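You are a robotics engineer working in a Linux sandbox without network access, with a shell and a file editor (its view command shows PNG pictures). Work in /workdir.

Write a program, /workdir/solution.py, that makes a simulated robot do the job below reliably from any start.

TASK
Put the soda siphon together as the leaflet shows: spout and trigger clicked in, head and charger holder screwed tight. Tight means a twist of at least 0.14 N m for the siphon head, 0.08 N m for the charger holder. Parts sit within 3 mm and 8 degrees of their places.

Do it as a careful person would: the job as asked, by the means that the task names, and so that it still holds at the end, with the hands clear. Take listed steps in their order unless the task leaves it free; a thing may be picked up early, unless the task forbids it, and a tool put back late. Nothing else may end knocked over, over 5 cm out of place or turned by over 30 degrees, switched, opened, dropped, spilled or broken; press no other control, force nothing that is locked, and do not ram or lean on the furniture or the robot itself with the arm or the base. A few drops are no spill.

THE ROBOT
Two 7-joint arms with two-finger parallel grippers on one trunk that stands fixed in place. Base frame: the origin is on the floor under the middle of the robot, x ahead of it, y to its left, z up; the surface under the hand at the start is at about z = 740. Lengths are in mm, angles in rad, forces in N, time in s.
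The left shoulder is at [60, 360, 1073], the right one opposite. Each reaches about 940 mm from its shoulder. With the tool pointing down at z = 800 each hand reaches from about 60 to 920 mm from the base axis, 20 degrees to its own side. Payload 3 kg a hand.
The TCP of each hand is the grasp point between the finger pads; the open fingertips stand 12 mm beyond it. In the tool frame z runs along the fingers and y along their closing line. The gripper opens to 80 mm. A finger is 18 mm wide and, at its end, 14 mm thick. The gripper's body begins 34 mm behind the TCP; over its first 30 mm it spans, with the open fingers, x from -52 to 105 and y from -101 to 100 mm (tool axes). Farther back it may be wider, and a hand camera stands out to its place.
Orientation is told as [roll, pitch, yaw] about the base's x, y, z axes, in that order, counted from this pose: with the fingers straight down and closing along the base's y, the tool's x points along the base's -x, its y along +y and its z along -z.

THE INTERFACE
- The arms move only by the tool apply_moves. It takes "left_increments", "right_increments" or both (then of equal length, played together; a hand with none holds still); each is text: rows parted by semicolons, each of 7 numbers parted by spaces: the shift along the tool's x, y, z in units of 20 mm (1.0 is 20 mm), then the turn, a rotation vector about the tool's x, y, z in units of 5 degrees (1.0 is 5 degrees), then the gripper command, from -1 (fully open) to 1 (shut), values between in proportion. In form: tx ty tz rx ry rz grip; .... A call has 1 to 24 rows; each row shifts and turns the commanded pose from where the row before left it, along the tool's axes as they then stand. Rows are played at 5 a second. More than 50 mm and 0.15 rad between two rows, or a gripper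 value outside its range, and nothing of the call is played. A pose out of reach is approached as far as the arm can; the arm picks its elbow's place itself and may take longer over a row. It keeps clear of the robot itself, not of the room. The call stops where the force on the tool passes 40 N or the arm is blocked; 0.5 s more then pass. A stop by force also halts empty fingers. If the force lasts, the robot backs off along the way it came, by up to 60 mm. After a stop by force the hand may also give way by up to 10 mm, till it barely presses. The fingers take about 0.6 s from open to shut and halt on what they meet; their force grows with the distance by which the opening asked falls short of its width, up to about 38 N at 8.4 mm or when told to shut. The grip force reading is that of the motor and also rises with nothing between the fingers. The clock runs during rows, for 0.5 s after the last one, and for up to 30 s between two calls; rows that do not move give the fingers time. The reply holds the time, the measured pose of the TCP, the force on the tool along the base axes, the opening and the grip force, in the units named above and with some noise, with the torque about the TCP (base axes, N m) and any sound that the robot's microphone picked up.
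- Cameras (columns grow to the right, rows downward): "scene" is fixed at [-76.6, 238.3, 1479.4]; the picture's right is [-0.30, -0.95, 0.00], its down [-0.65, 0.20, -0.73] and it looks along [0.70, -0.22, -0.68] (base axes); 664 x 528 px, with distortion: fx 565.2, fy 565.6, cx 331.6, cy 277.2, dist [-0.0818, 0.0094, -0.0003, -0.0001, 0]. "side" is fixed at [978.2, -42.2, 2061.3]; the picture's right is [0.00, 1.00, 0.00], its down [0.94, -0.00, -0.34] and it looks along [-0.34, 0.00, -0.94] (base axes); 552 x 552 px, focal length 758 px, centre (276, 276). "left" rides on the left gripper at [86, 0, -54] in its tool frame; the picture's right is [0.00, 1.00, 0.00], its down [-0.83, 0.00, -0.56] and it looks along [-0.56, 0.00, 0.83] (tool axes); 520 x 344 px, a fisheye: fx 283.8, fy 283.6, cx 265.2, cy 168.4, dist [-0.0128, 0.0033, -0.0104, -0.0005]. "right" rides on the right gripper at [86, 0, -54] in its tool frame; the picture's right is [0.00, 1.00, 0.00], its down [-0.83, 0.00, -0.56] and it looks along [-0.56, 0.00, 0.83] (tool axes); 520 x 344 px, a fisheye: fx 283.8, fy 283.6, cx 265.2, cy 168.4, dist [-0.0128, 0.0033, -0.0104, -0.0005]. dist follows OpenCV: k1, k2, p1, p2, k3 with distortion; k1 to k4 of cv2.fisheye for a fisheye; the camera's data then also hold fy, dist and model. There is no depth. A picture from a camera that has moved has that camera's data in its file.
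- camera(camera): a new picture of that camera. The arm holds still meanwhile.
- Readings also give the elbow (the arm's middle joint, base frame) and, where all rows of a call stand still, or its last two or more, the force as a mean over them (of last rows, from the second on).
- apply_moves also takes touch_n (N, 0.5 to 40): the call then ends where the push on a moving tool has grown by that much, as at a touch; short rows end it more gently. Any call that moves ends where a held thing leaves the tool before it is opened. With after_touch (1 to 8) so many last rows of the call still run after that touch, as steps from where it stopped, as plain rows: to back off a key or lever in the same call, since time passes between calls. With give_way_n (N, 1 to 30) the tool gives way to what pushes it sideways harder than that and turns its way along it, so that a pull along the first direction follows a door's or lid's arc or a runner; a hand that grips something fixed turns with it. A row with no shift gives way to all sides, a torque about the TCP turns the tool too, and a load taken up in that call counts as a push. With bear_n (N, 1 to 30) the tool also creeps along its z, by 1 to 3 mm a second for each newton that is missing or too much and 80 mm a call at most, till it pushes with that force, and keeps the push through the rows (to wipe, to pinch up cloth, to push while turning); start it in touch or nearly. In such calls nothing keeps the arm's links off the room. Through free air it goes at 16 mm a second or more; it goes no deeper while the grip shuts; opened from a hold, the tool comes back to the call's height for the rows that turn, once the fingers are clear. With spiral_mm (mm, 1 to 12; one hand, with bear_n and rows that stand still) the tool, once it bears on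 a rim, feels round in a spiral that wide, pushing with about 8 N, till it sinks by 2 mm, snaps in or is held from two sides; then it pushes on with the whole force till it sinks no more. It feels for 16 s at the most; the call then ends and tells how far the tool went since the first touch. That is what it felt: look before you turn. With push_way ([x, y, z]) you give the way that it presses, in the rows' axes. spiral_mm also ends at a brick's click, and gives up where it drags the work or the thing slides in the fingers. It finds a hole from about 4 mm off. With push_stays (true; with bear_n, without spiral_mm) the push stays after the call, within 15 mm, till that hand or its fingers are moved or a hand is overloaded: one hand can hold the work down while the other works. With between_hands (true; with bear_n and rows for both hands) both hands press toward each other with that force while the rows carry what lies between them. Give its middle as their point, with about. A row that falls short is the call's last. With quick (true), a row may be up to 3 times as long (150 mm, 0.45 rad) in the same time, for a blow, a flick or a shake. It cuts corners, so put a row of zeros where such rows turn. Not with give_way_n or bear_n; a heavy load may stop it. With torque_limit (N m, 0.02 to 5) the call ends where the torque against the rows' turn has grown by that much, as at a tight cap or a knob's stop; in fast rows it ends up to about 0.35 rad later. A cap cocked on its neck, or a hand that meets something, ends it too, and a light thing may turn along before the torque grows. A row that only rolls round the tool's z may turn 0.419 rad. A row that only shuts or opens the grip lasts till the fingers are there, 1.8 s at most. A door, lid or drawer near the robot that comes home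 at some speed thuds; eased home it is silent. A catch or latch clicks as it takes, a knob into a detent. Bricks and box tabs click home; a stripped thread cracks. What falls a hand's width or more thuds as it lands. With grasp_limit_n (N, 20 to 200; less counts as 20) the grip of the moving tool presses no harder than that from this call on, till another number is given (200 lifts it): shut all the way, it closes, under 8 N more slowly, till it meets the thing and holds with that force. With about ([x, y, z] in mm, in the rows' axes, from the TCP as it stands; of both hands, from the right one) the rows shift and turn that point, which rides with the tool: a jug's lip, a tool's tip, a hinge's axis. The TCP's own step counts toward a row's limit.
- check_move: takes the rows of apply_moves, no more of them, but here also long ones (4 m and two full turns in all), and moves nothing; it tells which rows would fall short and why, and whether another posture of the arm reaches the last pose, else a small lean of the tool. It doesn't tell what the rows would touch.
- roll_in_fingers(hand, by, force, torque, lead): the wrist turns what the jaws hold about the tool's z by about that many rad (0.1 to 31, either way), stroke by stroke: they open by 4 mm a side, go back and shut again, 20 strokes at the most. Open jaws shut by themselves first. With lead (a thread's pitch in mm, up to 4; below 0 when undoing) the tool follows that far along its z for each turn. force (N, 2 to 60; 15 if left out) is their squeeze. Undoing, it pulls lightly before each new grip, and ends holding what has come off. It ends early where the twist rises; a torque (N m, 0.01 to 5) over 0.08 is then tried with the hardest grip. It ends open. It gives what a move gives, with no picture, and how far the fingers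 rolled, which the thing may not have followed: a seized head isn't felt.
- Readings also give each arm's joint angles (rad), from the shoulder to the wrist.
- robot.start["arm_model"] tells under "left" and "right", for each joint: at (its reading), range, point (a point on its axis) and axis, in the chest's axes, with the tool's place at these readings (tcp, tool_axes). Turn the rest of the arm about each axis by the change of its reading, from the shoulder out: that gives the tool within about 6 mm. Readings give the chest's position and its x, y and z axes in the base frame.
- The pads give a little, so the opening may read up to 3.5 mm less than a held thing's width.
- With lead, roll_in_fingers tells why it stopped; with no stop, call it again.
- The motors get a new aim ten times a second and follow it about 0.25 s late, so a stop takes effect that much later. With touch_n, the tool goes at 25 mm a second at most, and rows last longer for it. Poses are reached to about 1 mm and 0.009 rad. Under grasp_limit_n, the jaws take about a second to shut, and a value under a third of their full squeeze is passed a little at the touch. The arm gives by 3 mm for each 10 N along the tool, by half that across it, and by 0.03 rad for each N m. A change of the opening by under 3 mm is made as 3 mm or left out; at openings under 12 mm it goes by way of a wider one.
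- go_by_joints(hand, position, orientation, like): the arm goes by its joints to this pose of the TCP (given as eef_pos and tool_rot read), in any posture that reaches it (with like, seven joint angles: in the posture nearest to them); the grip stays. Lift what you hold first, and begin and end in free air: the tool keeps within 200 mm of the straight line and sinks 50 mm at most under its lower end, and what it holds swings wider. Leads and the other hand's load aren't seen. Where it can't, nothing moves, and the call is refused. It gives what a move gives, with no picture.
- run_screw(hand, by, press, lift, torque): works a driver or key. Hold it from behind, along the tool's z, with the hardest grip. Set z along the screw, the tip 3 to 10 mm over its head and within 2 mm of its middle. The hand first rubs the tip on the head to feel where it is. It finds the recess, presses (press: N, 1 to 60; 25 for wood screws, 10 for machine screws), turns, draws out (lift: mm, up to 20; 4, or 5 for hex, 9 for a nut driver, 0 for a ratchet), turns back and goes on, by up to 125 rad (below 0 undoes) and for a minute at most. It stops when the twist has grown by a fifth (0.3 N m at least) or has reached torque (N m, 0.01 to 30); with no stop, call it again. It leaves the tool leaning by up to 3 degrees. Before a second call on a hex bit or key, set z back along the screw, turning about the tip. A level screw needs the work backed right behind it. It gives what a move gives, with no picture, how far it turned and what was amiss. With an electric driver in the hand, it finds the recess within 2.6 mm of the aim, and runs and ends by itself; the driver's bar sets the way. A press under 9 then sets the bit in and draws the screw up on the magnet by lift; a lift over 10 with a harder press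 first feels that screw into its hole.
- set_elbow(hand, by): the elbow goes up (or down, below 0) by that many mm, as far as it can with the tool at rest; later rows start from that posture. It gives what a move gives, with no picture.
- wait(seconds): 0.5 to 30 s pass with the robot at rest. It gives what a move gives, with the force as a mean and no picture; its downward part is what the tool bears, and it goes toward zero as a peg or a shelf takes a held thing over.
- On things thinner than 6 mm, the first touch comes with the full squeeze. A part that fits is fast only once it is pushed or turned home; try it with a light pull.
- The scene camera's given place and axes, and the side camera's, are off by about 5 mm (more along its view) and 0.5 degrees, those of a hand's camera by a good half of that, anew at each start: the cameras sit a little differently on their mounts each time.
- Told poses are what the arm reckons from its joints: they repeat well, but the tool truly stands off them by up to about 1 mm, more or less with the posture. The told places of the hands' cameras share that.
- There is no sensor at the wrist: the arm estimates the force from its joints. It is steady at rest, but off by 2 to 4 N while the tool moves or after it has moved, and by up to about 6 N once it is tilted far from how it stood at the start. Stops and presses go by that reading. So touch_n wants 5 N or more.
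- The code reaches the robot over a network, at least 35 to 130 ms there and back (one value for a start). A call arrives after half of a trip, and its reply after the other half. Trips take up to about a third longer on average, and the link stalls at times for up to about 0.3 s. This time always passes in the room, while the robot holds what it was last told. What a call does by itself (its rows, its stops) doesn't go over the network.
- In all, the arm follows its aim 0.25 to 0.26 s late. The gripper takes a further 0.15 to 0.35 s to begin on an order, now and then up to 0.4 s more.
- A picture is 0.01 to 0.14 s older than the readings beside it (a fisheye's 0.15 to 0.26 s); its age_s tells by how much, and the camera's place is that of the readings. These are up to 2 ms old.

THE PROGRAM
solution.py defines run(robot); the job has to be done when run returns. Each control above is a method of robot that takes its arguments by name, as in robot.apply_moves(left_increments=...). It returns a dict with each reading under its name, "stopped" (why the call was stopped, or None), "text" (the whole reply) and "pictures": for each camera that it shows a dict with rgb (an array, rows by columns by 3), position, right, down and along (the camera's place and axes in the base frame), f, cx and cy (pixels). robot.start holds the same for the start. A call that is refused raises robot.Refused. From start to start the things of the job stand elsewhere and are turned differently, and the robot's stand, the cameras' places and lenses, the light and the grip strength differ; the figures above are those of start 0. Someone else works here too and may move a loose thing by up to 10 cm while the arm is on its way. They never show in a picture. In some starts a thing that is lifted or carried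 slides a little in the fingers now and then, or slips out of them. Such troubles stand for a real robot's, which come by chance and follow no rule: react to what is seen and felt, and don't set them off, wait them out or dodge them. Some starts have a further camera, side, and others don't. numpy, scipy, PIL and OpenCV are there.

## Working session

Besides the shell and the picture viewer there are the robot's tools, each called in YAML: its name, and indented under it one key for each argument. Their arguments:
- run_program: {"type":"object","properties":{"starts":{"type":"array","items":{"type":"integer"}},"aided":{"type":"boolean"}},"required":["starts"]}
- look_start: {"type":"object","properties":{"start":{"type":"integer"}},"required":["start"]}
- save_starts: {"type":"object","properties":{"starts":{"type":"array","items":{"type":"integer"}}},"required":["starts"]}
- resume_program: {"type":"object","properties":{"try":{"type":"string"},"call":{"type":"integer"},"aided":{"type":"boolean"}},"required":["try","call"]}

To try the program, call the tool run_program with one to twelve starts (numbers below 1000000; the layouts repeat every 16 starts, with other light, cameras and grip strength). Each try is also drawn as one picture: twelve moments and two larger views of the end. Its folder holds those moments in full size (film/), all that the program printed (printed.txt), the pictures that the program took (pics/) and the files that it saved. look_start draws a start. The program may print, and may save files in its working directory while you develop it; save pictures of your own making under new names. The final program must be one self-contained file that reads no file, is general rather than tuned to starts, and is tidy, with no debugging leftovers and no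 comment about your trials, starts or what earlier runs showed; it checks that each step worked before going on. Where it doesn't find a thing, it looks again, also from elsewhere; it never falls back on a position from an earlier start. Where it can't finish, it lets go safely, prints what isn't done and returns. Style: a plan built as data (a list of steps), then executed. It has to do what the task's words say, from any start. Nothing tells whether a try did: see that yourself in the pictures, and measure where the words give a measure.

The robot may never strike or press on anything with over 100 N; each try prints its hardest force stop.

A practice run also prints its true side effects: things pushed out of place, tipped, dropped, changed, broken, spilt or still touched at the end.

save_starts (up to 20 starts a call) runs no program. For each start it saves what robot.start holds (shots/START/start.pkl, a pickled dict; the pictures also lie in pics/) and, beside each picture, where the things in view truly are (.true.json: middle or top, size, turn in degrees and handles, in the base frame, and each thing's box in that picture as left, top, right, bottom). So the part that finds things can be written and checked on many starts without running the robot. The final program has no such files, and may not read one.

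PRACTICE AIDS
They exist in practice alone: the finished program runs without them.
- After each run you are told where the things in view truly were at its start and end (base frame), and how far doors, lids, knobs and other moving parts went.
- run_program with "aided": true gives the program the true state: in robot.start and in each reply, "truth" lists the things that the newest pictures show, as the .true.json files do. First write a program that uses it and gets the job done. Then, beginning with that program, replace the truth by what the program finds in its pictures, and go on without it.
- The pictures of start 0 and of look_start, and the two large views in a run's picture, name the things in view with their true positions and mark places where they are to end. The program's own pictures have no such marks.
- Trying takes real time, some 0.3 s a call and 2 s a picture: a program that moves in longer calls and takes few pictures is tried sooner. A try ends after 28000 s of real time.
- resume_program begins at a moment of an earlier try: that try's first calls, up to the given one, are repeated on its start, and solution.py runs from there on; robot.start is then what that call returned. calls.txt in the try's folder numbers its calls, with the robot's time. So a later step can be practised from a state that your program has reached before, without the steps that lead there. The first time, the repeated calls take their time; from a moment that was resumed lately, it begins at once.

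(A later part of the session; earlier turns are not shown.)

View /workdir/v/wrist2.png

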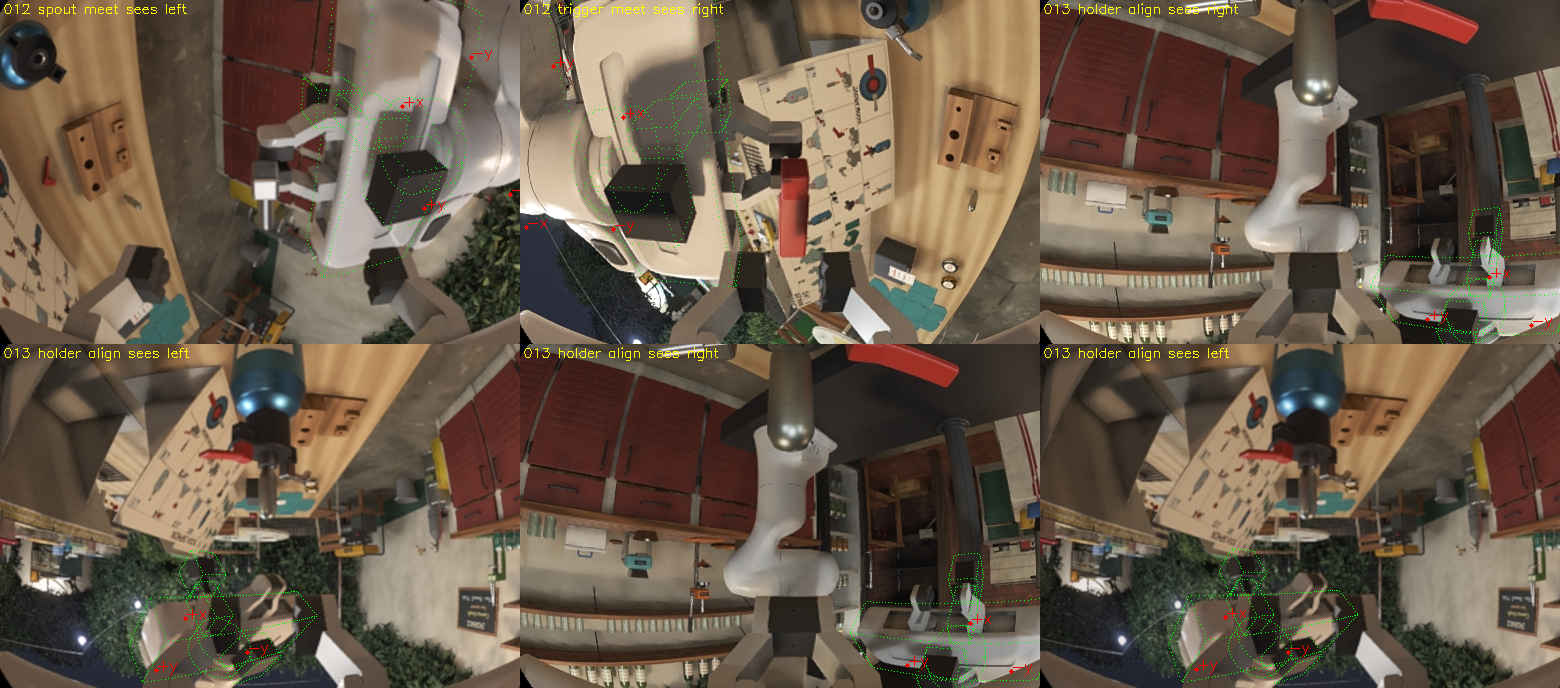

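```bash
cd /workdir && wc -l src/*.py && cat src/a_geometry.py src/b_shapes.py src/b_things.py
```

```text
  160 src/a_geometry.py
  119 src/b_shapes.py
  131 src/b_things.py
  143 src/c_arm.py
   98 src/d_body.py
  233 src/e_vision.py
  130 src/f_finder.py
  242 src/g_pilot.py
  187 src/h_scout.py
  266 src/i_porter.py
 1709 total
"""Puts the soda siphon together with two arms and their hand cameras."""

import itertools
from dataclasses import dataclass, field
from functools import cache, cached_property

import cv2
import numpy as np
from scipy import ndimage
from scipy.spatial import ConvexHull
from scipy.spatial.transform import Rotation

# ---------------------------------------------------------------- geometry
# A pose is a 4 x 4 matrix; lengths are in mm.

X, Y, Z = np.eye(3)
HANDS = ("left", "right")
OTHER = {"left": "right", "right": "left"}
TOOL_DOWN = np.diag([-1.0, 1.0, -1.0])


class Trouble(Exception):
    """A step did not work; it may be tried again."""


class Refusal(Trouble):
    """The robot would not take a call, and nothing moved."""


def norm(v):
    return np.linalg.norm(v, axis=-1)


def unit(v):
    v = np.asarray(v, float)
    return v / np.maximum(norm(v), 1e-12)[..., None]


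def pose(position=(0, 0, 0), axes=np.eye(3)):
    out = np.eye(4)
    out[:3, :3], out[:3, 3] = axes, position
    return out


def shift(x=0.0, y=0.0, z=0.0):
    return pose((x, y, z))


def turn(axis, degrees):
    return pose(axes=Rotation.from_rotvec(unit(axis) * np.radians(degrees)).as_matrix())


def nudge(six):
    """The pose of a shift and a rotation vector."""
    return pose(six[:3], Rotation.from_rotvec(six[3:]).as_matrix())


def raised(frames, height):
    frames = np.array(frames)
    frames[..., 2, 3] += height
    return frames


def inverse(frame):
    return pose(-frame[:3, :3].T @ frame[:3, 3], frame[:3, :3].T)


def carry(frame, points):
    return np.asarray(points, float) @ frame[:3, :3].T + frame[:3, 3]


def axes_zy(z, y):
    z = unit(z)
    y = unit(y - z * np.dot(y, z))
    return np.column_stack([np.cross(y, z), y, z])


def heading(degrees):
    return np.array([np.cos(np.radians(degrees)), np.sin(np.radians(degrees)), 0.0])


def bearing(v):
    return np.degrees(np.arctan2(v[1], v[0]))


def angle_between(a, b):
    return np.degrees(np.arccos(np.clip(np.dot(unit(a), unit(b)), -1, 1)))


def rotation_between(a, b):
    """The rotation vector that takes pose a to pose b, in a's axes."""
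    return Rotation.from_matrix(a[:3, :3].T @ b[:3, :3]).as_rotvec()


def between(a, b, step, angle):
    """Evenly spaced poses from a (left out) to b."""
    spin, way = rotation_between(a, b), b[:3, 3] - a[:3, 3]
    count = int(max(1, np.ceil(norm(way) / step), np.ceil(norm(spin) / angle)))
    return [pose(a[:3, 3] + way * s, a[:3, :3] @ Rotation.from_rotvec(spin * s).as_matrix())
            for s in np.arange(1, count + 1) / count]


def lattice(low, high, step):
    lines = [np.linspace(a, b, int(np.ceil((b - a) / step)) + 1) for a, b in zip(low, high)]
    return np.stack(np.meshgrid(*lines, indexing="ij"), -1).reshape(-1, len(lines))


@dataclass
class Solid:
    """A box, or a cylinder along z, about the origin of its frame."""
    frame: np.ndarray
    half: tuple
    round: bool = False

    def distance(self, points):
        local = np.abs((points - self.frame[:3, 3]) @ self.frame[:3, :3])
        if self.round:
            over = np.stack([norm(local[..., :2]) - self.half[0], local[..., 2] - self.half[2]], -1)
        else:
            over = local - self.half
        return norm(np.maximum(over, 0)) + np.minimum(over.max(-1), 0)

    def hides(self, points, eye, shrink=0.5):
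        """Whether it stands between each point and the eye."""
        start = (points - self.frame[:3, 3]) @ self.frame[:3, :3]
        way = (eye - points) @ self.frame[:3, :3]
        way = np.where(np.abs(way) < 1e-9, 1e-9, way)
        half = np.maximum(np.array(self.half) - shrink, 0.01)
        a, b = (-half - start) / way, (half - start) / way
        enter, leave = np.minimum(a, b).max(1), np.maximum(a, b).min(1)
        if self.round:
            square = np.sum(way[:, :2] ** 2, 1)
            middle = -np.sum(start[:, :2] * way[:, :2], 1) / square
            spread = np.sqrt(np.maximum(middle ** 2 - (np.sum(start[:, :2] ** 2, 1) - half[0] ** 2) / square, 0))
            enter, leave = np.maximum(enter, middle - spread), np.minimum(leave, middle + spread)
        return (leave > np.maximum(enter, 0)) & (enter < 1)

    def moved(self, frame):
        return Solid(frame @ self.frame, self.half, self.round)

    def grown(self, margin):
        return Solid(self.frame, tuple(np.add(self.half, margin)), self.round)

    def balls(self, radius):
        """Balls (x, y, z, r) that fill it."""
        radius = min(radius, *self.half)
        inner = np.array(self.half) - radius
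        points = lattice(-inner, inner, radius * 1.3)
        if self.round:
            points[:, :2] *= (inner[0] / np.maximum(norm(points[:, :2]), max(inner[0], 1e-9)))[:, None]
        return np.column_stack([carry(self.frame, points), np.full(len(points), radius)])


def box(low, high, frame=np.eye(4)):
    low, high = np.array(low, float), np.array(high, float)
    return Solid(frame @ pose((low + high) / 2), tuple((high - low) / 2))


def cylinder(radius, bottom, top, frame=np.eye(4)):
    return Solid(frame @ shift(z=(bottom + top) / 2), (radius, radius, (top - bottom) / 2), True)


# ---------------------------------------------------------------- shapes and the edges that they show

def spaced(length, spacing):
    count = max(1, int(round(length / spacing)))
    return (np.arange(count) + 0.5) / count


class Shape:
    """A rigid body of blocks and turned pieces."""

    def __init__(self, spacing=2.0):
        self.spacing = spacing
        self.hull = []
        self.core = []
        self.creases = np.zeros((0, 4, 3))
        self.flanks = np.zeros((0, 9))

    def crease(self, frame, points, *directions):
        """Adds edge points, with the edge's direction and the normals of the faces on both sides."""
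        rows = [carry(frame, points)] + [np.broadcast_to(d, np.shape(points)) @ frame[:3, :3].T for d in directions]
        self.creases = np.concatenate([self.creases, np.stack(rows, 1)])

    def block(self, low, high, frame=np.eye(4), solid=True):
        corners, axes = np.array([low, high], float), np.eye(3)
        for along, i, j in itertools.product(range(3), (0, 1), (0, 1)):
            length = high[along] - low[along]
            u, v = (along + 1) % 3, (along + 2) % 3
            if length > 0 and all(k or high[w] > low[w] for k, w in ((i, u), (j, v))):
                points = (np.outer(low[along] + length * spaced(length, self.spacing), axes[along])
                          + corners[i, u] * axes[u] + corners[j, v] * axes[v])
                faces = (axes[u] * (2 * i - 1), axes[v] * (2 * j - 1)) if solid else (Z, Z)
                self.crease(frame, points, axes[along], *faces)
        if solid:
            self.hull.append(box(low, high, frame))
            self.core.append(self.hull[-1])
        return self

    def slot(self, middle, size):
        """The rim of a square hole in a top face."""
        half = np.array([size[0], size[1], 0]) / 2
        return self.block(middle - half, middle + half, solid=False)

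    def ring(self, radius, z, frame=np.eye(4), faces=((0, 1), (0, 1))):
        angles = 2 * np.pi * spaced(2 * np.pi * radius, self.spacing)
        out = np.column_stack([np.cos(angles), np.sin(angles), 0 * angles])
        self.crease(frame, radius * out + z * Z, np.cross(Z, out), *[r * out + up * Z for r, up in faces])
        return self

    def turned(self, profile, frame=np.eye(4)):
        """A piece turned about z; its profile (radius, z) runs round the outside from bottom to top."""
        profile = np.array(profile, float)
        normals = unit(np.diff(profile, axis=0)[:, ::-1] * [1, -1])
        for corner, before, after in zip(profile[1:], normals, normals[1:]):
            self.ring(*corner, frame, (before, after))
        for a, b, normal in zip(profile, profile[1:], normals):
            if b[1] > a[1]:
                self.hull.append(cylinder(max(a[0], b[0]), a[1], b[1], frame))
                self.core.append(cylinder(min(a[0], b[0]), a[1], b[1], frame))
                rows = [np.r_[carry(frame, z * Z), frame[:3, 2], r, normal]
                        for r, z in a + np.outer(spaced(norm(b - a), self.spacing), b - a)]
                self.flanks = np.vstack([self.flanks, rows])
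        return self

    def hollowed(self, radius, depth):
        """Lets its top piece be looked into."""
        piece = self.core.pop()
        outer, top = piece.half[0], piece.frame[2, 3] + piece.half[2]
        self.core.append(cylinder(outer, top - 2 * piece.half[2], top - depth))
        self.core += [box((radius, -0.32 * outer, top - depth - 1), (outer - 1, 0.32 * outer, top), turn(Z, angle))
                      for angle in range(0, 360, 36)]
        return self

    def edges(self, eye):
        """The edges seen from a point in the shape's frame: points, directions, and which are outlines."""
        points, along, one, other = self.creases.transpose(1, 0, 2)
        sight = unit(eye - points)
        facing = np.stack([np.sum(one * sight, 1), np.sum(other * sight, 1)])
        agree = np.sum(one * other, 1)
        outline = (facing.max(0) > 0) & (facing.min(0) <= 0)
        seen = outline | ((facing.min(0) > 0.15) & ((agree < 0.8) | (agree > 0.9999)))
        found = [(points[seen], along[seen], outline[seen])]
        centre, axis, (radius, out, up) = self.flanks[:, :3], self.flanks[:, 3:6], self.flanks[:, 6:].T
        height = np.sum((eye - centre) * axis, 1)
        flat = eye - centre - height[:, None] * axis
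        cosine = (radius - up * height / out) / np.maximum(norm(flat), 1e-6)
        seen = np.abs(cosine) < 0.98
        for side in (-1, 1):
            sine = side * np.sqrt(np.maximum(1 - cosine ** 2, 0))
            spoke = cosine[:, None] * unit(flat) + sine[:, None] * np.cross(axis, unit(flat))
            found.append(((centre + radius[:, None] * spoke)[seen], (out[:, None] * axis - up[:, None] * spoke)[seen],
                          seen[seen]))
        points, along, outline = (np.concatenate(column) for column in zip(*found))
        seen = np.ones(len(points), bool)
        for solid in self.core:
            seen &= ~solid.hides(points, eye)
        return points[seen], along[seen], outline[seen]

    @cached_property
    def balls(self):
        return np.vstack([solid.balls(8) for solid in self.hull])

    @cached_property
    def points(self):
        return self.creases[:, 0]

    @cached_property
    def middle(self):
        return (self.points.min(0) + self.points.max(0)) / 2

    @cached_property
    def size(self):
        return np.ptp(self.points, axis=0)

    def resting(self, up):
        """Its pose on the plane z = 0 with the given side up and its middle over the origin."""
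        axes = axes_zy(up, Y if abs(up[1]) < 0.8 else X).T
        return pose(np.r_[-(axes @ self.middle)[:2], -(self.points @ axes[2]).min()], axes)


# ---------------------------------------------------------------- the things of the job
# Each shape has z up as it sits in the finished siphon; spout and trigger point along their y.

NECK_TOP = 180.0
WING_TOP = 42.0
BOSS_TOP = 56.0
TENON = 12.0
PLATE_TOP = 8.0
LEAFLET_LENGTH = 310.0
SOCKETS = {"spout": shift(0, 33, WING_TOP), "trigger": shift(0, -35, WING_TOP) @ turn(Z, 180)}
TUBE_HOLE = shift(55, 45, PLATE_TOP)
SPOUT_PIPE = shift(0, 7, 11) @ turn(X, -90)
SPOUT_END = SPOUT_PIPE @ shift(z=24.5) @ turn(X, -47)
LEVER = shift(0, 7, 13.3) @ turn(X, 15)
DOME = [(8.9 * np.cos(a), 56.3 + 8.7 * np.sin(a)) for a in np.radians([0, 18, 36, 54, 72])]

SHAPES = {
    "bottle": Shape(3).turned([(0, 0), (44.7, 0), (44.7, 125.4), (38, 144), (29.1, 154.8), (19.6, 164.2),
                               (19.6, NECK_TOP), (15.7, NECK_TOP), (15.7, 171)]).hollowed(15.7, 9),
    "block": (Shape(4).block((-80, -70, 0), (80, 70, PLATE_TOP)).block((-80, 20, PLATE_TOP), (80, 70, 40))
              .block((-46, -56, PLATE_TOP), (-24, -34, 22)).block((25, -58, PLATE_TOP), (45, -32, 22))
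              .ring(10.5, 40, shift(0, 45)).ring(9.4, 40, shift(-55, 45))),
    "sleeve": Shape(1.5).turned([(0, 0), (9.9, 0), (9.9, 60), (15, 60), (15, 63), (6.3, 63), (6.3, 50)]),
    "seal": Shape(1.5).turned([(0, 0), (14.9, 0), (14.9, 9), (5.8, 9), (5.8, 0)]),
    "tube": Shape(2).turned([(0, 0), (4.5, 0), (4.5, 168.5), (8.9, 168.5), (8.9, 182), (0, 182)]),
    "head": (Shape(1.5).turned([(0, 0), (24.4, 0), (24.9, 40), (10.7, 42.5), (10.7, BOSS_TOP), (6.4, BOSS_TOP),
                                (4.7, 54)])
             .block((-8.2, 24.5, 22.4), (8.2, 41.2, WING_TOP)).slot(SOCKETS["spout"][:3, 3], (8.7, 8.7))
             .block((-6.7, -45.2, 22.4), (6.7, -24.5, WING_TOP)).slot(SOCKETS["trigger"][:3, 3], (5.6, 12.7))),
    "spout": (Shape(1.2).block((-6.6, -6.6, 0), (6.6, 6.6, 16.6)).block((-3.8, -3.8, -11.8), (3.8, 3.8, 0))
              .turned([(3.5, 0), (3.5, 24.5)], SPOUT_PIPE).turned([(3.5, 0), (3.5, 16), (0, 16)], SPOUT_END)),
    "trigger": (Shape(1.2).block((-6.5, -7.3, 0), (6.5, 7.3, 16.9)).block((-2.4, -5.8, -TENON), (2.4, 5.8, 0))
                .block((-7.2, 0, -2.3), (7.2, 39.1, 2.3), LEVER)),
    "charger": Shape(1.5).turned([(0, 0), (4.2, 0), (4.2, 10.2), (8.9, 20.2)] + DOME + [(0, 65)]),
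    "holder": Shape(2).turned([(11.3, 10), (11.3, 0), (14.8, 0), (14.8, 70.3), (11.3, 75), (0, 75)]),
}

ROUND = ("bottle", "sleeve", "seal", "tube", "charger", "holder")

# Turns that leave a thing looking much the same.
TWINS = {"head": [turn(Z, 180)], "holder": [shift(z=75) @ turn(Y, 180) @ turn(Z, 180)]}

# Which way is up, in a thing's own axes: as it is laid out, and as it may lie after a fall.
USUAL_RESTS = dict.fromkeys(SHAPES, [Z]) | {
    "spout": [(side, -0.085, 0) for side in (-1, 1)],
    "trigger": [(side, -0.015, 0.075) for side in (-1, 1)],
    "tube": [(1, 0, 0.026)],
    "holder": [X],
}
FALLEN_RESTS = dict.fromkeys(SHAPES, []) | {
    "sleeve": [(1, 0, 0.085), -Z],
    "head": [-Z] + [(x * a, y * b, z) for x, y, z in ((0.92, 0.39, 0), (0.7, 0.255, -0.664))
                    for a in (-1, 1) for b in (-1, 1)],
    "spout": [(0, -0.362, -0.932), Y],
    "trigger": [(0, 0.167, -0.986), (0, -0.643, 0.766)],
    "charger": [X],
    "holder": [Z, -Z],
}

# The ranges of View.looks on each thing.
ANY = (-9, 9)
RED = [(0.56, 9), (-9, 0.32), ANY, ANY]
STEEL = [(-0.1, 0.27), ANY, (-0.8, 9), (0.48, 9)]
PAINTS = {
    "bottle": [(-9, -0.12), ANY, ANY, ANY],
    "block": [(0.26, 0.55), (0.25, 0.6), ANY, ANY],
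    "sleeve": [(-0.1, 0.14), (-9, 0.2), (0, 9), ANY],
    "seal": [(0.5, 9), (0.36, 9), ANY, ANY],
    "tube": [(-0.1, 0.2), (-9, 0.28), ANY, (0.4, 9)],
    "head": [(-0.1, 0.2), (-9, 0.2), (-9, -0.6), ANY],
    "spout": STEEL, "trigger": RED, "charger": STEEL, "holder": RED,
}
PAINT_BLUR = (0.16, 0.16, 0.4, 0.5)


@dataclass
class Joint:
    """How a part sits on the thing that takes it. Heights count from where it ends."""
    host: str
    home: np.ndarray
    mouths: tuple  # heights at which its lower end may catch on a rim
    loose: float  # the greatest height at which it may be let go
    rest: float = 0.0  # the height at which it stops until it is pushed or turned home
    press: float = 0.0  # a fingertip's push, in N, that helps it home
    pitch: float = 0.0


JOINTS = {
    "sleeve": Joint("bottle", shift(z=111), (69, 60), 25, press=6),
    "seal": Joint("bottle", shift(z=174), (6,), 4, press=10),
    "tube": Joint("bottle", shift(z=14.5), (168.5,), 25, press=6),
    "head": Joint("bottle", shift(z=165), (32, 15), 7, rest=6, pitch=2),
    "spout": Joint("head", SOCKETS["spout"], (TENON,), 3, rest=2.2, press=24),
    "trigger": Joint("head", SOCKETS["trigger"], (TENON,), 3, rest=2.2, press=24),
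    "charger": Joint("head", shift(z=46), (10,), 2),
    "holder": Joint("head", shift(z=44), (67, 12), 6, rest=4.5, pitch=1.5),
}


@dataclass
class Pinch:
    """A place at which a part can be taken."""
    point: tuple
    line: np.ndarray  # the closing line; on a round part it may be turned about the axis
    width: float
    pads: list  # where the point may lie on the pads, as the tool's x and z
    lean: float = -1.0  # how far the hand may lean for putting the part in with this pinch


CORNERS = [(-4, 8), (4, 8)]
TIPS = [(-6, 10), (6, 10)]
PINCHES = {
    "sleeve": [Pinch((0, 0, 61.5), Y, 30, [(0, 7)], 60),
               Pinch((0, 0, 40), Y, 19.8, [(0, 7)] + CORNERS), Pinch((0, 0, 10), Y, 19.8, [(0, 4)])],
    "seal": [Pinch((0, 0, 6.5), Y, 29.8, [(0, 9.5), (-4, 9.5), (4, 9.5)], 0)],
    "tube": [Pinch((0, 0, 175), Y, 17.8, [(0, 6)] + CORNERS, 60)],
    "head": [Pinch((0, 0, 28), X, 49.8, [(0, 2), (0, 7)], 45),
             Pinch((0, 35, 32), X, 16.4, [(0, 7)]), Pinch((0, -37, 32), X, 13.4, [(0, 7)]),
             Pinch((0, 21, 21), Z, 42, [(0, 7)]), Pinch((0, -21, 21), Z, 42, [(0, 7)])],
    "spout": [Pinch((0, 0, 9), X, 13.4, [(0, 6), (0, 9)], 45),
              Pinch((0, 0, -6), Y, 7.6, [(-4, 7), (4, 7)] + CORNERS + TIPS), Pinch((0, 0, -6), X, 7.6, [(0, 7)]),
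              Pinch((0, -1, 2.4), Z, 28.4, [(0, 7)] + CORNERS + TIPS)],
    "trigger": [Pinch((0, -4, 9), X, 13.6, [(0, 6), (0, 9)], 45),
                Pinch((0, 0, -6), Y, 11.6, [(-4, 7), (4, 7)] + CORNERS + TIPS), Pinch((0, 0, -6), X, 4.8, [(0, 7)]),
                Pinch((0, -2, 2.4), Z, 28.9, [(0, 7)] + CORNERS + TIPS)],
    "charger": [Pinch((0, 0, 48), Y, 17.8, [(0, 4), (0, 8)] + CORNERS, 60)],
    "holder": [Pinch((0, 0, 58), Y, 29.6, [(0, 4), (0, 8)], 60), Pinch((0, 0, 14), Y, 29.6, [(0, 4)])],
}
GENTLE = {"sleeve": 20, "seal": 20, "tube": 20}
```

```bash
cd /workdir && cat src/c_arm.py src/d_body.py
```

```text
# ---------------------------------------------------------------- the arms' shape and reach

FINGERTIP = 12.0
WRIST_BACK, WRIST_ASIDE = 207.0, 88.0
EASY_STRETCH, FULL_STRETCH = 700.0, 715.0
HAND_BODY = [box((-22, -103, -116), (22, 103, -35)), box((-53, -19, -92), (-20, 19, -50)),
             box((68, -17, -90), (108, 17, -50)), box((20, -12, -108), (75, 12, -70)),
             cylinder(34, -120, -92)]
HAND_BALLS = np.vstack([solid.balls(11) for solid in HAND_BODY])
FINGER = [box((-9, 0, -9), (9, 14, FINGERTIP)), box((-10, 6, -22), (10, 21, -9)), box((-11, 12, -37), (11, 27, -20))]
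FINGER_BALLS = np.vstack([solid.balls(radius) for solid, radius in zip(FINGER, (2.5, 4, 5))])


def finger_solids(opening):
    return [solid.moved(turn(Z, side) @ shift(y=opening / 2)) for side in (0, 180) for solid in FINGER]


def finger_balls(opening):
    one = FINGER_BALLS + [0, opening / 2, 0, 0]
    return np.vstack([one, one * [1, -1, 1, 1]])


def carry_balls(frames, balls):
    """Balls riding on each of several frames."""
    frames = np.asarray(frames)
    centres = balls[:, :3] @ frames[:, :3, :3].transpose(0, 2, 1) + frames[:, None, :3, 3]
    return np.concatenate([centres, np.broadcast_to(balls[:, 3:], centres.shape[:2] + (1,))], -1)


class Arm:
    """Kinematics of one arm, for many postures at once."""

    def __init__(self, model, chest):
        self.at = np.array(model["at"])
        self.low, self.high = np.array(model["range"]).T
        self.points = carry(chest, model["point"])
        self.axes = unit(np.array(model["axis"]) @ chest[:3, :3].T)
        tool_axes = np.array(model["tool_axes"]).T
        self.tool = chest @ pose(model["tcp"], axes_zy(tool_axes[:, 2], tool_axes[:, 1]))
        self.shoulder = self.points[0]
        self.cross = np.array([np.cross(axis, np.eye(3)).T for axis in self.axes])
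        self.link_balls = self.shape()

    def shape(self):
        """Balls round the links, by the joint that carries them."""
        def rod(a, b, radius):
            count = int(norm(b - a) // 45) + 2
            return np.column_stack([np.linspace(a, b, count), np.full(count, radius)])

        point, axis = self.points, self.axes
        forearm = axis[4] * np.sign(np.dot(axis[4], point[4] - point[3]))
        wrist, back = point[4], -self.tool[:3, 2]
        flange = self.tool[:3, 3] + 160 * back
        knob = carry(self.tool, [(x, y, -142) for x in (-42, 42) for y in (-42, 42)])
        return {2: np.vstack([rod((point[1] + point[2]) / 2, point[2], 68),
                              rod(point[3] - 55 * axis[3], point[3] + 55 * axis[3], 64)]),
                4: np.vstack([rod(wrist - 384 * forearm, wrist - 60 * forearm, 60)]
                             + [rod(wrist + s * 80 * axis[5] - 170 * forearm, wrist + s * 80 * axis[5], 48)
                                for s in (-1, 1)]),
                5: np.vstack([rod(wrist, flange + 47 * back, 56), rod(flange, flange + 90 * back, 48)]),
                6: np.column_stack([knob, np.full(4, 30)])}

    def chain(self, joints):
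        """How each link has moved from the model's posture."""
        moved, links = np.tile(np.eye(4), (len(joints), 1, 1)), []
        for angle, cross, point in zip((joints - self.at).T, self.cross, self.points):
            step = np.tile(np.eye(4), (len(joints), 1, 1))
            step[:, :3, :3] += np.sin(angle)[:, None, None] * cross + (1 - np.cos(angle))[:, None, None] * (cross @ cross)
            step[:, :3, 3] = point - step[:, :3, :3] @ point
            moved = moved @ step
            links.append(moved)
        return links

    def tools(self, joints):
        return self.chain(np.atleast_2d(joints))[-1] @ self.tool

    def balls(self, joints):
        links = self.chain(np.atleast_2d(joints))
        return np.concatenate([carry_balls(links[j], balls) for j, balls in self.link_balls.items()], 1)

    def margin(self, joints):
        """How far the postures are from the joints' ends and from a stretched elbow, in rad."""
        room = np.minimum(joints - self.low, self.high - joints)
        room[..., 3] = np.minimum(room[..., 3], joints[..., 3] - 0.52)
        return room.min(-1)

    def stretch(self, tools):
        """About how far the wrist is from the shoulder at each pose of the tool."""
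        way = tools[:, :3, 3] - WRIST_BACK * tools[:, :3, 2] - self.shoulder
        along = np.sum(way * tools[:, :3, 2], 1)
        return np.hypot(along, norm(way - along[:, None] * tools[:, :3, 2]) - WRIST_ASIDE)

    def within_reach(self, tools):
        """The poses, drawn level toward the shoulder as far as need be."""
        tools = np.array(tools)
        for _ in range(4):
            back = unit((self.shoulder - tools[:, :3, 3]) * [1, 1, 0])
            tools[:, :3, 3] += back * np.maximum(self.stretch(tools) - EASY_STRETCH, 0)[:, None]
        return tools

    def roll_room(self, joints):
        """How many degrees the tool can roll back and on."""
        rooms = np.degrees([joints[6] - self.low[6], self.high[6] - joints[6]]) - 12
        return rooms if np.dot(self.axes[6], self.tool[:3, 2]) > 0 else rooms[::-1]

    def elbow_up(self, targets):
        """A rough posture for each target, with the elbow up."""
        joints = np.tile([0.0, 0.3, 0.0, 1.6, 0.0, 1.3, 0.0], (len(targets), 1))
        way = targets[:, :3, 3] - WRIST_BACK * targets[:, :3, 2] - self.shoulder
        joints[:, 0] = np.arctan2(way[:, 1], way[:, 0]) * np.sign(self.axes[0, 2])
        links = self.chain(joints)
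        have = links[6] @ self.tool
        roll = np.arctan2(np.sum(targets[:, :3, 0] * have[:, :3, 1], -1), np.sum(targets[:, :3, 0] * have[:, :3, 0], -1))
        middle = (self.low[6] + self.high[6]) / 2
        roll *= np.sign(np.dot(self.axes[6], self.tool[:3, 2]))
        joints[:, 6] = (roll - middle + np.pi) % (2 * np.pi) - np.pi + middle
        return np.clip(joints, self.low + 0.05, self.high - 0.05)

    def solve(self, targets, seeds=None, rounds=40):
        """Postures for the targets, and which of them are reached."""
        targets = np.asarray(targets)
        joints = self.elbow_up(targets) if seeds is None else np.array(np.broadcast_to(seeds, (len(targets), 7)))
        low, high = self.low + 0.03, self.high - 0.03
        low[3] = 0.5
        for index in range(rounds + 1):
            links = np.stack(self.chain(joints), 1)
            have = links[:, 6] @ self.tool
            spin = Rotation.from_matrix(targets[:, :3, :3] @ have[:, :3, :3].transpose(0, 2, 1)).as_rotvec()
            error = np.hstack([(targets[:, :3, 3] - have[:, :3, 3]) / 300, spin])
            if index == rounds or (index > 5 and np.abs(error).max() < 1e-4):
                break
            axes = np.einsum("njab,jb->nja", links[:, :, :3, :3], self.axes)
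            points = np.einsum("njab,jb->nja", links[:, :, :3, :3], self.points) + links[:, :, :3, 3]
            jacobian = np.concatenate([np.cross(axes, have[:, None, :3, 3] - points) / 300, axes], 2)
            solver = jacobian @ np.linalg.inv(jacobian.transpose(0, 2, 1) @ jacobian + 2e-3 * np.eye(6))
            wish = np.maximum(low + 0.3 - joints, 0) - np.maximum(joints - high + 0.3, 0)
            wish[:, 2] -= 0.3 * joints[:, 2]
            wish *= seeds is None and index < rounds - 12
            step = wish + np.einsum("njk,nk->nj", solver, error - np.einsum("njk,nj->nk", jacobian, wish))
            joints = np.clip(joints + step / np.maximum(1, np.abs(step).max(1, keepdims=True) / 0.35), low, high)
        return joints, (norm(error[:, :3]) < 1 / 300) & (norm(error[:, 3:]) < 0.005)


# ---------------------------------------------------------------- the robot's controls

CAMERA_MOUNT = pose((86.3, 0, -54.3), np.column_stack([Y, unit((-0.827, 0, -0.562)), unit((-0.562, 0, 0.827))]))
WIDEST = 80.0
MOST_ROWS = 24


def camera_at(position, target, down):
    """The tool's pose that puts its camera at a position, looking at a target."""
    along = unit(np.subtract(target, position))
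    return pose(position, axes_zy(along, down)) @ inverse(CAMERA_MOUNT)


class Body:
    """The robot's controls in terms of poses, with its newest readings."""

    def __init__(self, robot):
        self.robot = robot
        self.readings = dict(robot.start)
        chest = pose(robot.start["chest position"], np.array(robot.start["chest axes"]).T)
        self.arms = {hand: Arm(robot.start["arm_model"][hand], chest) for hand in HANDS}
        self.sounds = []
        self.asked = dict.fromkeys(HANDS, WIDEST)
        self.mounts = dict.fromkeys(HANDS, CAMERA_MOUNT)
        self.offsets = dict.fromkeys(HANDS, np.zeros(3))
        self.errors = dict.fromkeys(HANDS, (np.zeros(3), np.eye(3)))

    def call(self, control, **arguments):
        try:
            reply = getattr(self.robot, control)(**arguments)
        except self.robot.Refused as refusal:
            raise Refusal(f"{control} was refused: {refusal}") from refusal
        self.readings.update(reply)
        self.sounds += [line for line in reply["text"].splitlines() if line.startswith("heard")]
        return reply

    def told(self, hand):
        axes = Rotation.from_euler("xyz", self.readings[f"{hand}_tool_rot"]).as_matrix()
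        return pose(self.readings[f"{hand}_eef_pos"], axes @ TOOL_DOWN)

    def tool(self, hand):
        told, (way, spin) = self.told(hand), self.errors[hand]
        return pose(told[:3, 3] + way + self.offsets[hand], spin @ told[:3, :3])

    def look(self, hand):
        """Takes a picture; the camera's place also tells the tool's pose more finely than the readings."""
        self.call("wait", seconds=0.5)
        picture = self.call("camera", camera=hand)["pictures"][hand]
        tool = pose(picture["position"], axes_zy(picture["along"], picture["down"])) @ inverse(CAMERA_MOUNT)
        told = self.told(hand)
        self.errors[hand] = (tool[:3, 3] - told[:3, 3], tool[:3, :3] @ told[:3, :3].T)
        return View(picture, hand, self.tool(hand), self.opening(hand), self.mounts[hand])

    def joints(self, hand):
        return np.array(self.readings[f"{hand}_joint angles"], float)

    def opening(self, hand):
        return self.readings[f"{hand}_opening"]

    def force(self, hand):
        return np.array(self.readings[f"{hand}_ft_force"], float)

    def play(self, hand, steps, **options):
        """Plays steps (poses, each in the frame of the one before); tells why they stopped."""
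        grip = 1 - 2 * self.asked[hand] / WIDEST
        rows = [np.r_[step[:3, 3] / 20, np.degrees(rotation_between(np.eye(4), step)) / 5, grip] for step in steps]
        for first in range(0, len(rows), MOST_ROWS):
            text = "; ".join(" ".join(f"{value:.4f}" for value in row) for row in rows[first:first + MOST_ROWS])
            stopped = self.call("apply_moves", **{f"{hand}_increments": text}, **options)["stopped"]
            if stopped:
                return stopped
        return None

    def follow(self, hand, targets, step=40.0, angle=0.14, **options):
        """Goes in straight lines through the targets."""
        path = [self.tool(hand)]
        for target in targets:
            path += between(path[-1], target, step, angle)
        return self.play(hand, [inverse(a) @ b for a, b in zip(path, path[1:])], **options)

    def rest(self, hand, rows=1, **options):
        return self.play(hand, [np.eye(4)] * rows, **options)

    def roll(self, hand, degrees, step=22.5, **options):
        count = int(max(1, np.ceil(abs(degrees) / step)))
        return self.play(hand, [turn(Z, degrees / count)] * count, **options)

    def jaws(self, hand, opening, **options):
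        self.asked[hand] = float(np.clip(opening, 0, WIDEST))
        return self.rest(hand, **options)

    def swing(self, hand, target, joints):
        """Goes to the target by the joints."""
        angles = Rotation.from_matrix(target[:3, :3] @ TOOL_DOWN).as_euler("xyz")
        return self.call("go_by_joints", hand=hand, position=(target[:3, 3] - self.offsets[hand]).tolist(),
                         orientation=angles.tolist(), like=np.asarray(joints).tolist())["stopped"]
```

```bash
cd /workdir && cat src/g_pilot.py
```

```text
# ---------------------------------------------------------------- what stands where, and ways round it

FAR = 40.0
HEADROOM = 335.0
TABLE_GUESS = 740.0


def gap_to(solids, balls):
    """The room between some solids and each set of balls, up to FAR."""
    flat = balls.reshape(-1, 4)
    gaps = np.full(len(flat), FAR)
    x, y, z, radius = np.ascontiguousarray(flat.T)
    for solid in solids:
        middle, extent = solid.frame[:3, 3], np.abs(solid.frame[:3, :3]) @ solid.half + FAR
        near = np.flatnonzero(z - radius < middle[2] + extent[2])
        near = near[(np.abs(x[near] - middle[0]) - radius[near] < extent[0])
                    & (np.abs(y[near] - middle[1]) - radius[near] < extent[1])]
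        gaps[near] = np.minimum(gaps[near], solid.distance(flat[near, :3]) - radius[near])
    return gaps.reshape(balls.shape[:-1]).min(-1)


def ball_solids(balls):
    return [Solid(pose(ball[:3]), (ball[3],) * 3, True) for ball in balls]


@dataclass
class Scene:
    """What is known of the things on the table."""
    table: float = TABLE_GUESS
    places: dict = field(default_factory=dict)
    away: set = field(default_factory=set)  # held or lost: their places are only where they were last
    siphon: list = field(default_factory=lambda: ["bottle"])
    clutter: list = field(default_factory=list)
    decoys: list = field(default_factory=list)

    def knows(self, name):
        return name in self.places and name not in self.away

    def group(self, name):
        return self.siphon if name in self.siphon else [name]

    def note(self, name, place):
        """Notes a thing's place; what is joined with it goes along."""
        if name in self.places:
            change = place @ inverse(self.places[name])
            self.places.update({other: change @ self.places[other] for other in self.group(name)})
        self.places[name] = place
        self.away.discard(name)

    def lose(self, name, place):
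        self.places[name] = place
        self.away.add(name)

    def home(self, name):
        return self.places[JOINTS[name].host] @ JOINTS[name].home

    def hulls(self, names):
        return [solid.moved(self.places[name]) for name in names if self.knows(name) for solid in SHAPES[name].hull]

    def cores(self, names):
        return [solid.moved(self.places[name]) for name in names if self.knows(name) for solid in SHAPES[name].core]

    def solids(self, without=()):
        return [solid.grown(10) for solid in self.clutter] + self.hulls(set(self.places) - set(without))

    def blockers(self, name):
        """The big things that may hide a thing from a camera."""
        others = {"bottle", "block", "head"} - set(self.group(name))
        return self.clutter[:1] + [solid for solid in self.cores(others) if min(solid.half) > 5]

    def on_block(self, name, place):
        """Whether a part lies over the drying block's plate."""
        if name in ("block", "bottle") or not self.knows("block"):
            return False
        points = carry(inverse(self.places["block"]) @ place, SHAPES[name].points)
        return bool(np.all(np.abs(points[:, :2]) < SHAPES["block"].size[:2] / 2 + 2, 1).any())

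    def has_room(self, name, balls, without=()):
        """Whether a thing could fill some balls, for all else that is known."""
        others = set(self.places) - {*without, *self.group(name)}
        return name == "block" or gap_to(self.clutter[1:] + self.hulls(others), balls) > -3

    def may_be_at(self, name, place):
        """Whether there is room there, and close looks have not found the place empty twice."""
        empty = sum(name == other and norm(place[:3, 3] - spot) < 8 for other, spot in self.decoys)
        balls = carry_balls([place], SHAPES[name].balls)[0]
        return empty < 2 and self.has_room(name, balls, ["block"] * (name == "tube"))


@dataclass
class Load:
    """A part in a hand, its pose in the tool's frame and its width between the fingers."""
    name: str
    seat: np.ndarray
    width: float


@dataclass
class Route:
    """Poses from free air down to a goal, with the posture at the first."""
    hand: str
    poses: np.ndarray
    joints: np.ndarray
    index: int
    merit: float


def best_route(routes):
    return max(routes, key=lambda route: route.merit, default=None)


def rider(opening, load=None):
    """Balls round a hand and its load; those of the hand's body keep some more distance."""
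    balls = [HAND_BALLS + [0, 0, 0, 3], finger_balls(opening)]
    if load:
        balls.append(carry_balls([load.seat], SHAPES[load.name].balls)[0])
    return np.vstack(balls)


def hand_solids(tool, opening):
    return [solid.moved(tool) for solid in HAND_BODY + finger_solids(opening)]


class Pilot:
    """Plans and makes the arms' ways through free air."""

    def __init__(self, body, scene):
        self.body, self.scene = body, scene
        self.loads = dict.fromkeys(HANDS)
        self.parked = dict.fromkeys(HANDS, False)
        self.exits = {}  # poses by way of which hands have to leave where they are

    def held_place(self, hand):
        return self.body.tool(hand) @ self.loads[hand].seat

    def hand_solids(self, hand):
        return hand_solids(self.body.tool(hand), self.body.opening(hand))

    def arm_solids(self, hand):
        """A whole arm as it stands."""
        load = self.loads[hand]
        held = [solid.moved(self.held_place(hand)) for solid in SHAPES[load.name].hull] if load else []
        return self.hand_solids(hand) + held + ball_solids(self.body.arms[hand].balls(self.body.joints(hand))[0])

    def lift_needed(self, tools, balls):
        """How far the poses have to rise until all that rides on them is well above everything on the table."""
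        lowest = (tools[:, 2, :3] @ balls[:, :3].T - balls[:, 3]).min(1) + tools[:, 2, 3]
        top = max([self.scene.table + HEADROOM] + [self.scene.places[name][2, 3] + SHAPES[name].size[2] + 70
                                                   for name in self.scene.siphon[1:]])
        return np.maximum(top - lowest, 0)

    def routes(self, hand, ways, balls, solids, costs=0.0, least=1.0, high_balls=None):
        """The usable ones of some ways (each a few poses), best first; each starts in free air."""
        ways, arm = np.asarray(ways), self.body.arms[hand]
        gates = raised(ways[:, 0], self.lift_needed(ways[:, 0], balls if high_balls is None else high_balls))
        ways = np.concatenate([arm.within_reach(gates)[:, None], ways], 1)
        gaps, margins, joints = np.full(len(ways), FAR), np.ones(len(ways)), np.zeros((len(ways), 7))
        left = np.flatnonzero((arm.stretch(ways.reshape(-1, 4, 4)).reshape(len(ways), -1) < FULL_STRETCH).all(1))
        for stage in range(ways.shape[1] - 1, -1, -1):
            for share in (0, 0.12, 0.3, 0.6) if stage else (0,):
                riding = carry_balls(ways[left, stage], balls)
                riding[..., :3] += share * (ways[left, stage - 1] - ways[left, stage])[:, None, :3, 3]
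                gaps[left] = np.minimum(gaps[left], gap_to(solids, riding))
                left = left[(gaps[left] > least) & ((riding[..., 2] - riding[..., 3]).min(1) > self.scene.table + 0.5)]
            if len(left) == 0:
                return []
            joints[left], ok = arm.solve(ways[left, stage], None if stage == ways.shape[1] - 1 else joints[left])
            margins[left] = np.minimum(margins[left], arm.margin(joints[left]))
            links = arm.balls(joints[left]) + [0, 0, 0, 8]
            gaps[left] = np.minimum(gaps[left], gap_to(solids, links))
            left = left[ok & (margins[left] > 0.04) & (gaps[left] > least)
                        & ((links[..., 2] - links[..., 3]).min(1) > self.scene.table)]
        merit = 2 * np.log(np.clip(gaps, 0.1, 15) / 15) + 2 * np.log(np.clip(margins, 0.01, 0.4) / 0.4) - costs
        return [Route(hand, ways[k], joints[k], k, merit[k]) for k in sorted(left, key=lambda k: -merit[k])]

    def check_load(self, hand):
        load = self.loads[hand]
        if load and self.body.opening(hand) < 2:
            self.scene.lose(load.name, self.held_place(hand))
            self.loads[hand] = None
            raise Trouble(f"the {load.name} slipped out of the {hand} hand")

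    def arrive(self, hand, stopped):
        """Checks the load after a move, and hands on why the move was stopped."""
        self.parked[hand] = False
        if stopped and self.loads[hand]:
            self.body.call("wait", seconds=0.8)
        self.check_load(hand)
        return stopped

    def feel(self, hand, targets, step, touch):
        """Goes slowly through the targets; tells whether it met something."""
        return bool(self.arrive(hand, self.body.follow(hand, targets, step, touch_n=touch)))

    def move(self, hand, targets, step=25.0, **options):
        if stopped := self.arrive(hand, self.body.follow(hand, targets, step, **options)):
            raise Trouble(f"the {hand} hand was stopped: {stopped}")

    def aim(self, hand, point, target, tolerance=0.4):
        """Brings a point of the tool's frame to a target, making up for what the arm falls short."""
        for _ in range(4):
            miss = target - carry(self.body.tool(hand), point)
            if norm(miss[:2]) < tolerance and abs(miss[2]) < 1:
                break
            self.move(hand, [pose(miss) @ self.body.tool(hand)])

    def ease(self, hand):
        """Takes back a downward push."""
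        for _ in range(3):
            if (push := self.body.force(hand)[2]) < 5:
                break
            self.move(hand, [raised(self.body.tool(hand), 0.35 * push)], 4)

    def rise(self, hand):
        if hand in self.exits:
            self.move(hand, [self.exits.pop(hand)])
        here = self.body.tool(hand)[None]
        lift = self.lift_needed(here, rider(self.body.opening(hand), self.loads[hand]))[0]
        if lift > 5:
            self.move(hand, self.body.arms[hand].within_reach([raised(here[0], lift * k / 3) for k in (1, 2, 3)]), 30)

    def swing(self, hand, target, joints):
        self.rise(hand)
        if stopped := self.arrive(hand, self.body.swing(hand, target, joints)):
            raise Trouble(f"the {hand} arm was stopped: {stopped}")

    def park(self, hand):
        if not self.parked[hand]:
            arm = self.body.arms[hand]
            target = pose(arm.shoulder + [240, np.sign(arm.shoulder[1]) * 160, 180], TOOL_DOWN)
            self.swing(hand, target, arm.solve([target])[0][0])
            self.parked[hand] = True

    def enter(self, route, stages=1):
        """Swings to the route's start and goes down its first stages."""
        self.swing(route.hand, route.poses[0], route.joints)
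        self.move(route.hand, route.poses[1:1 + stages])

    def back_off(self, hand, distance=55.0):
        self.move(hand, [self.body.tool(hand) @ shift(z=-distance)], 15)
```

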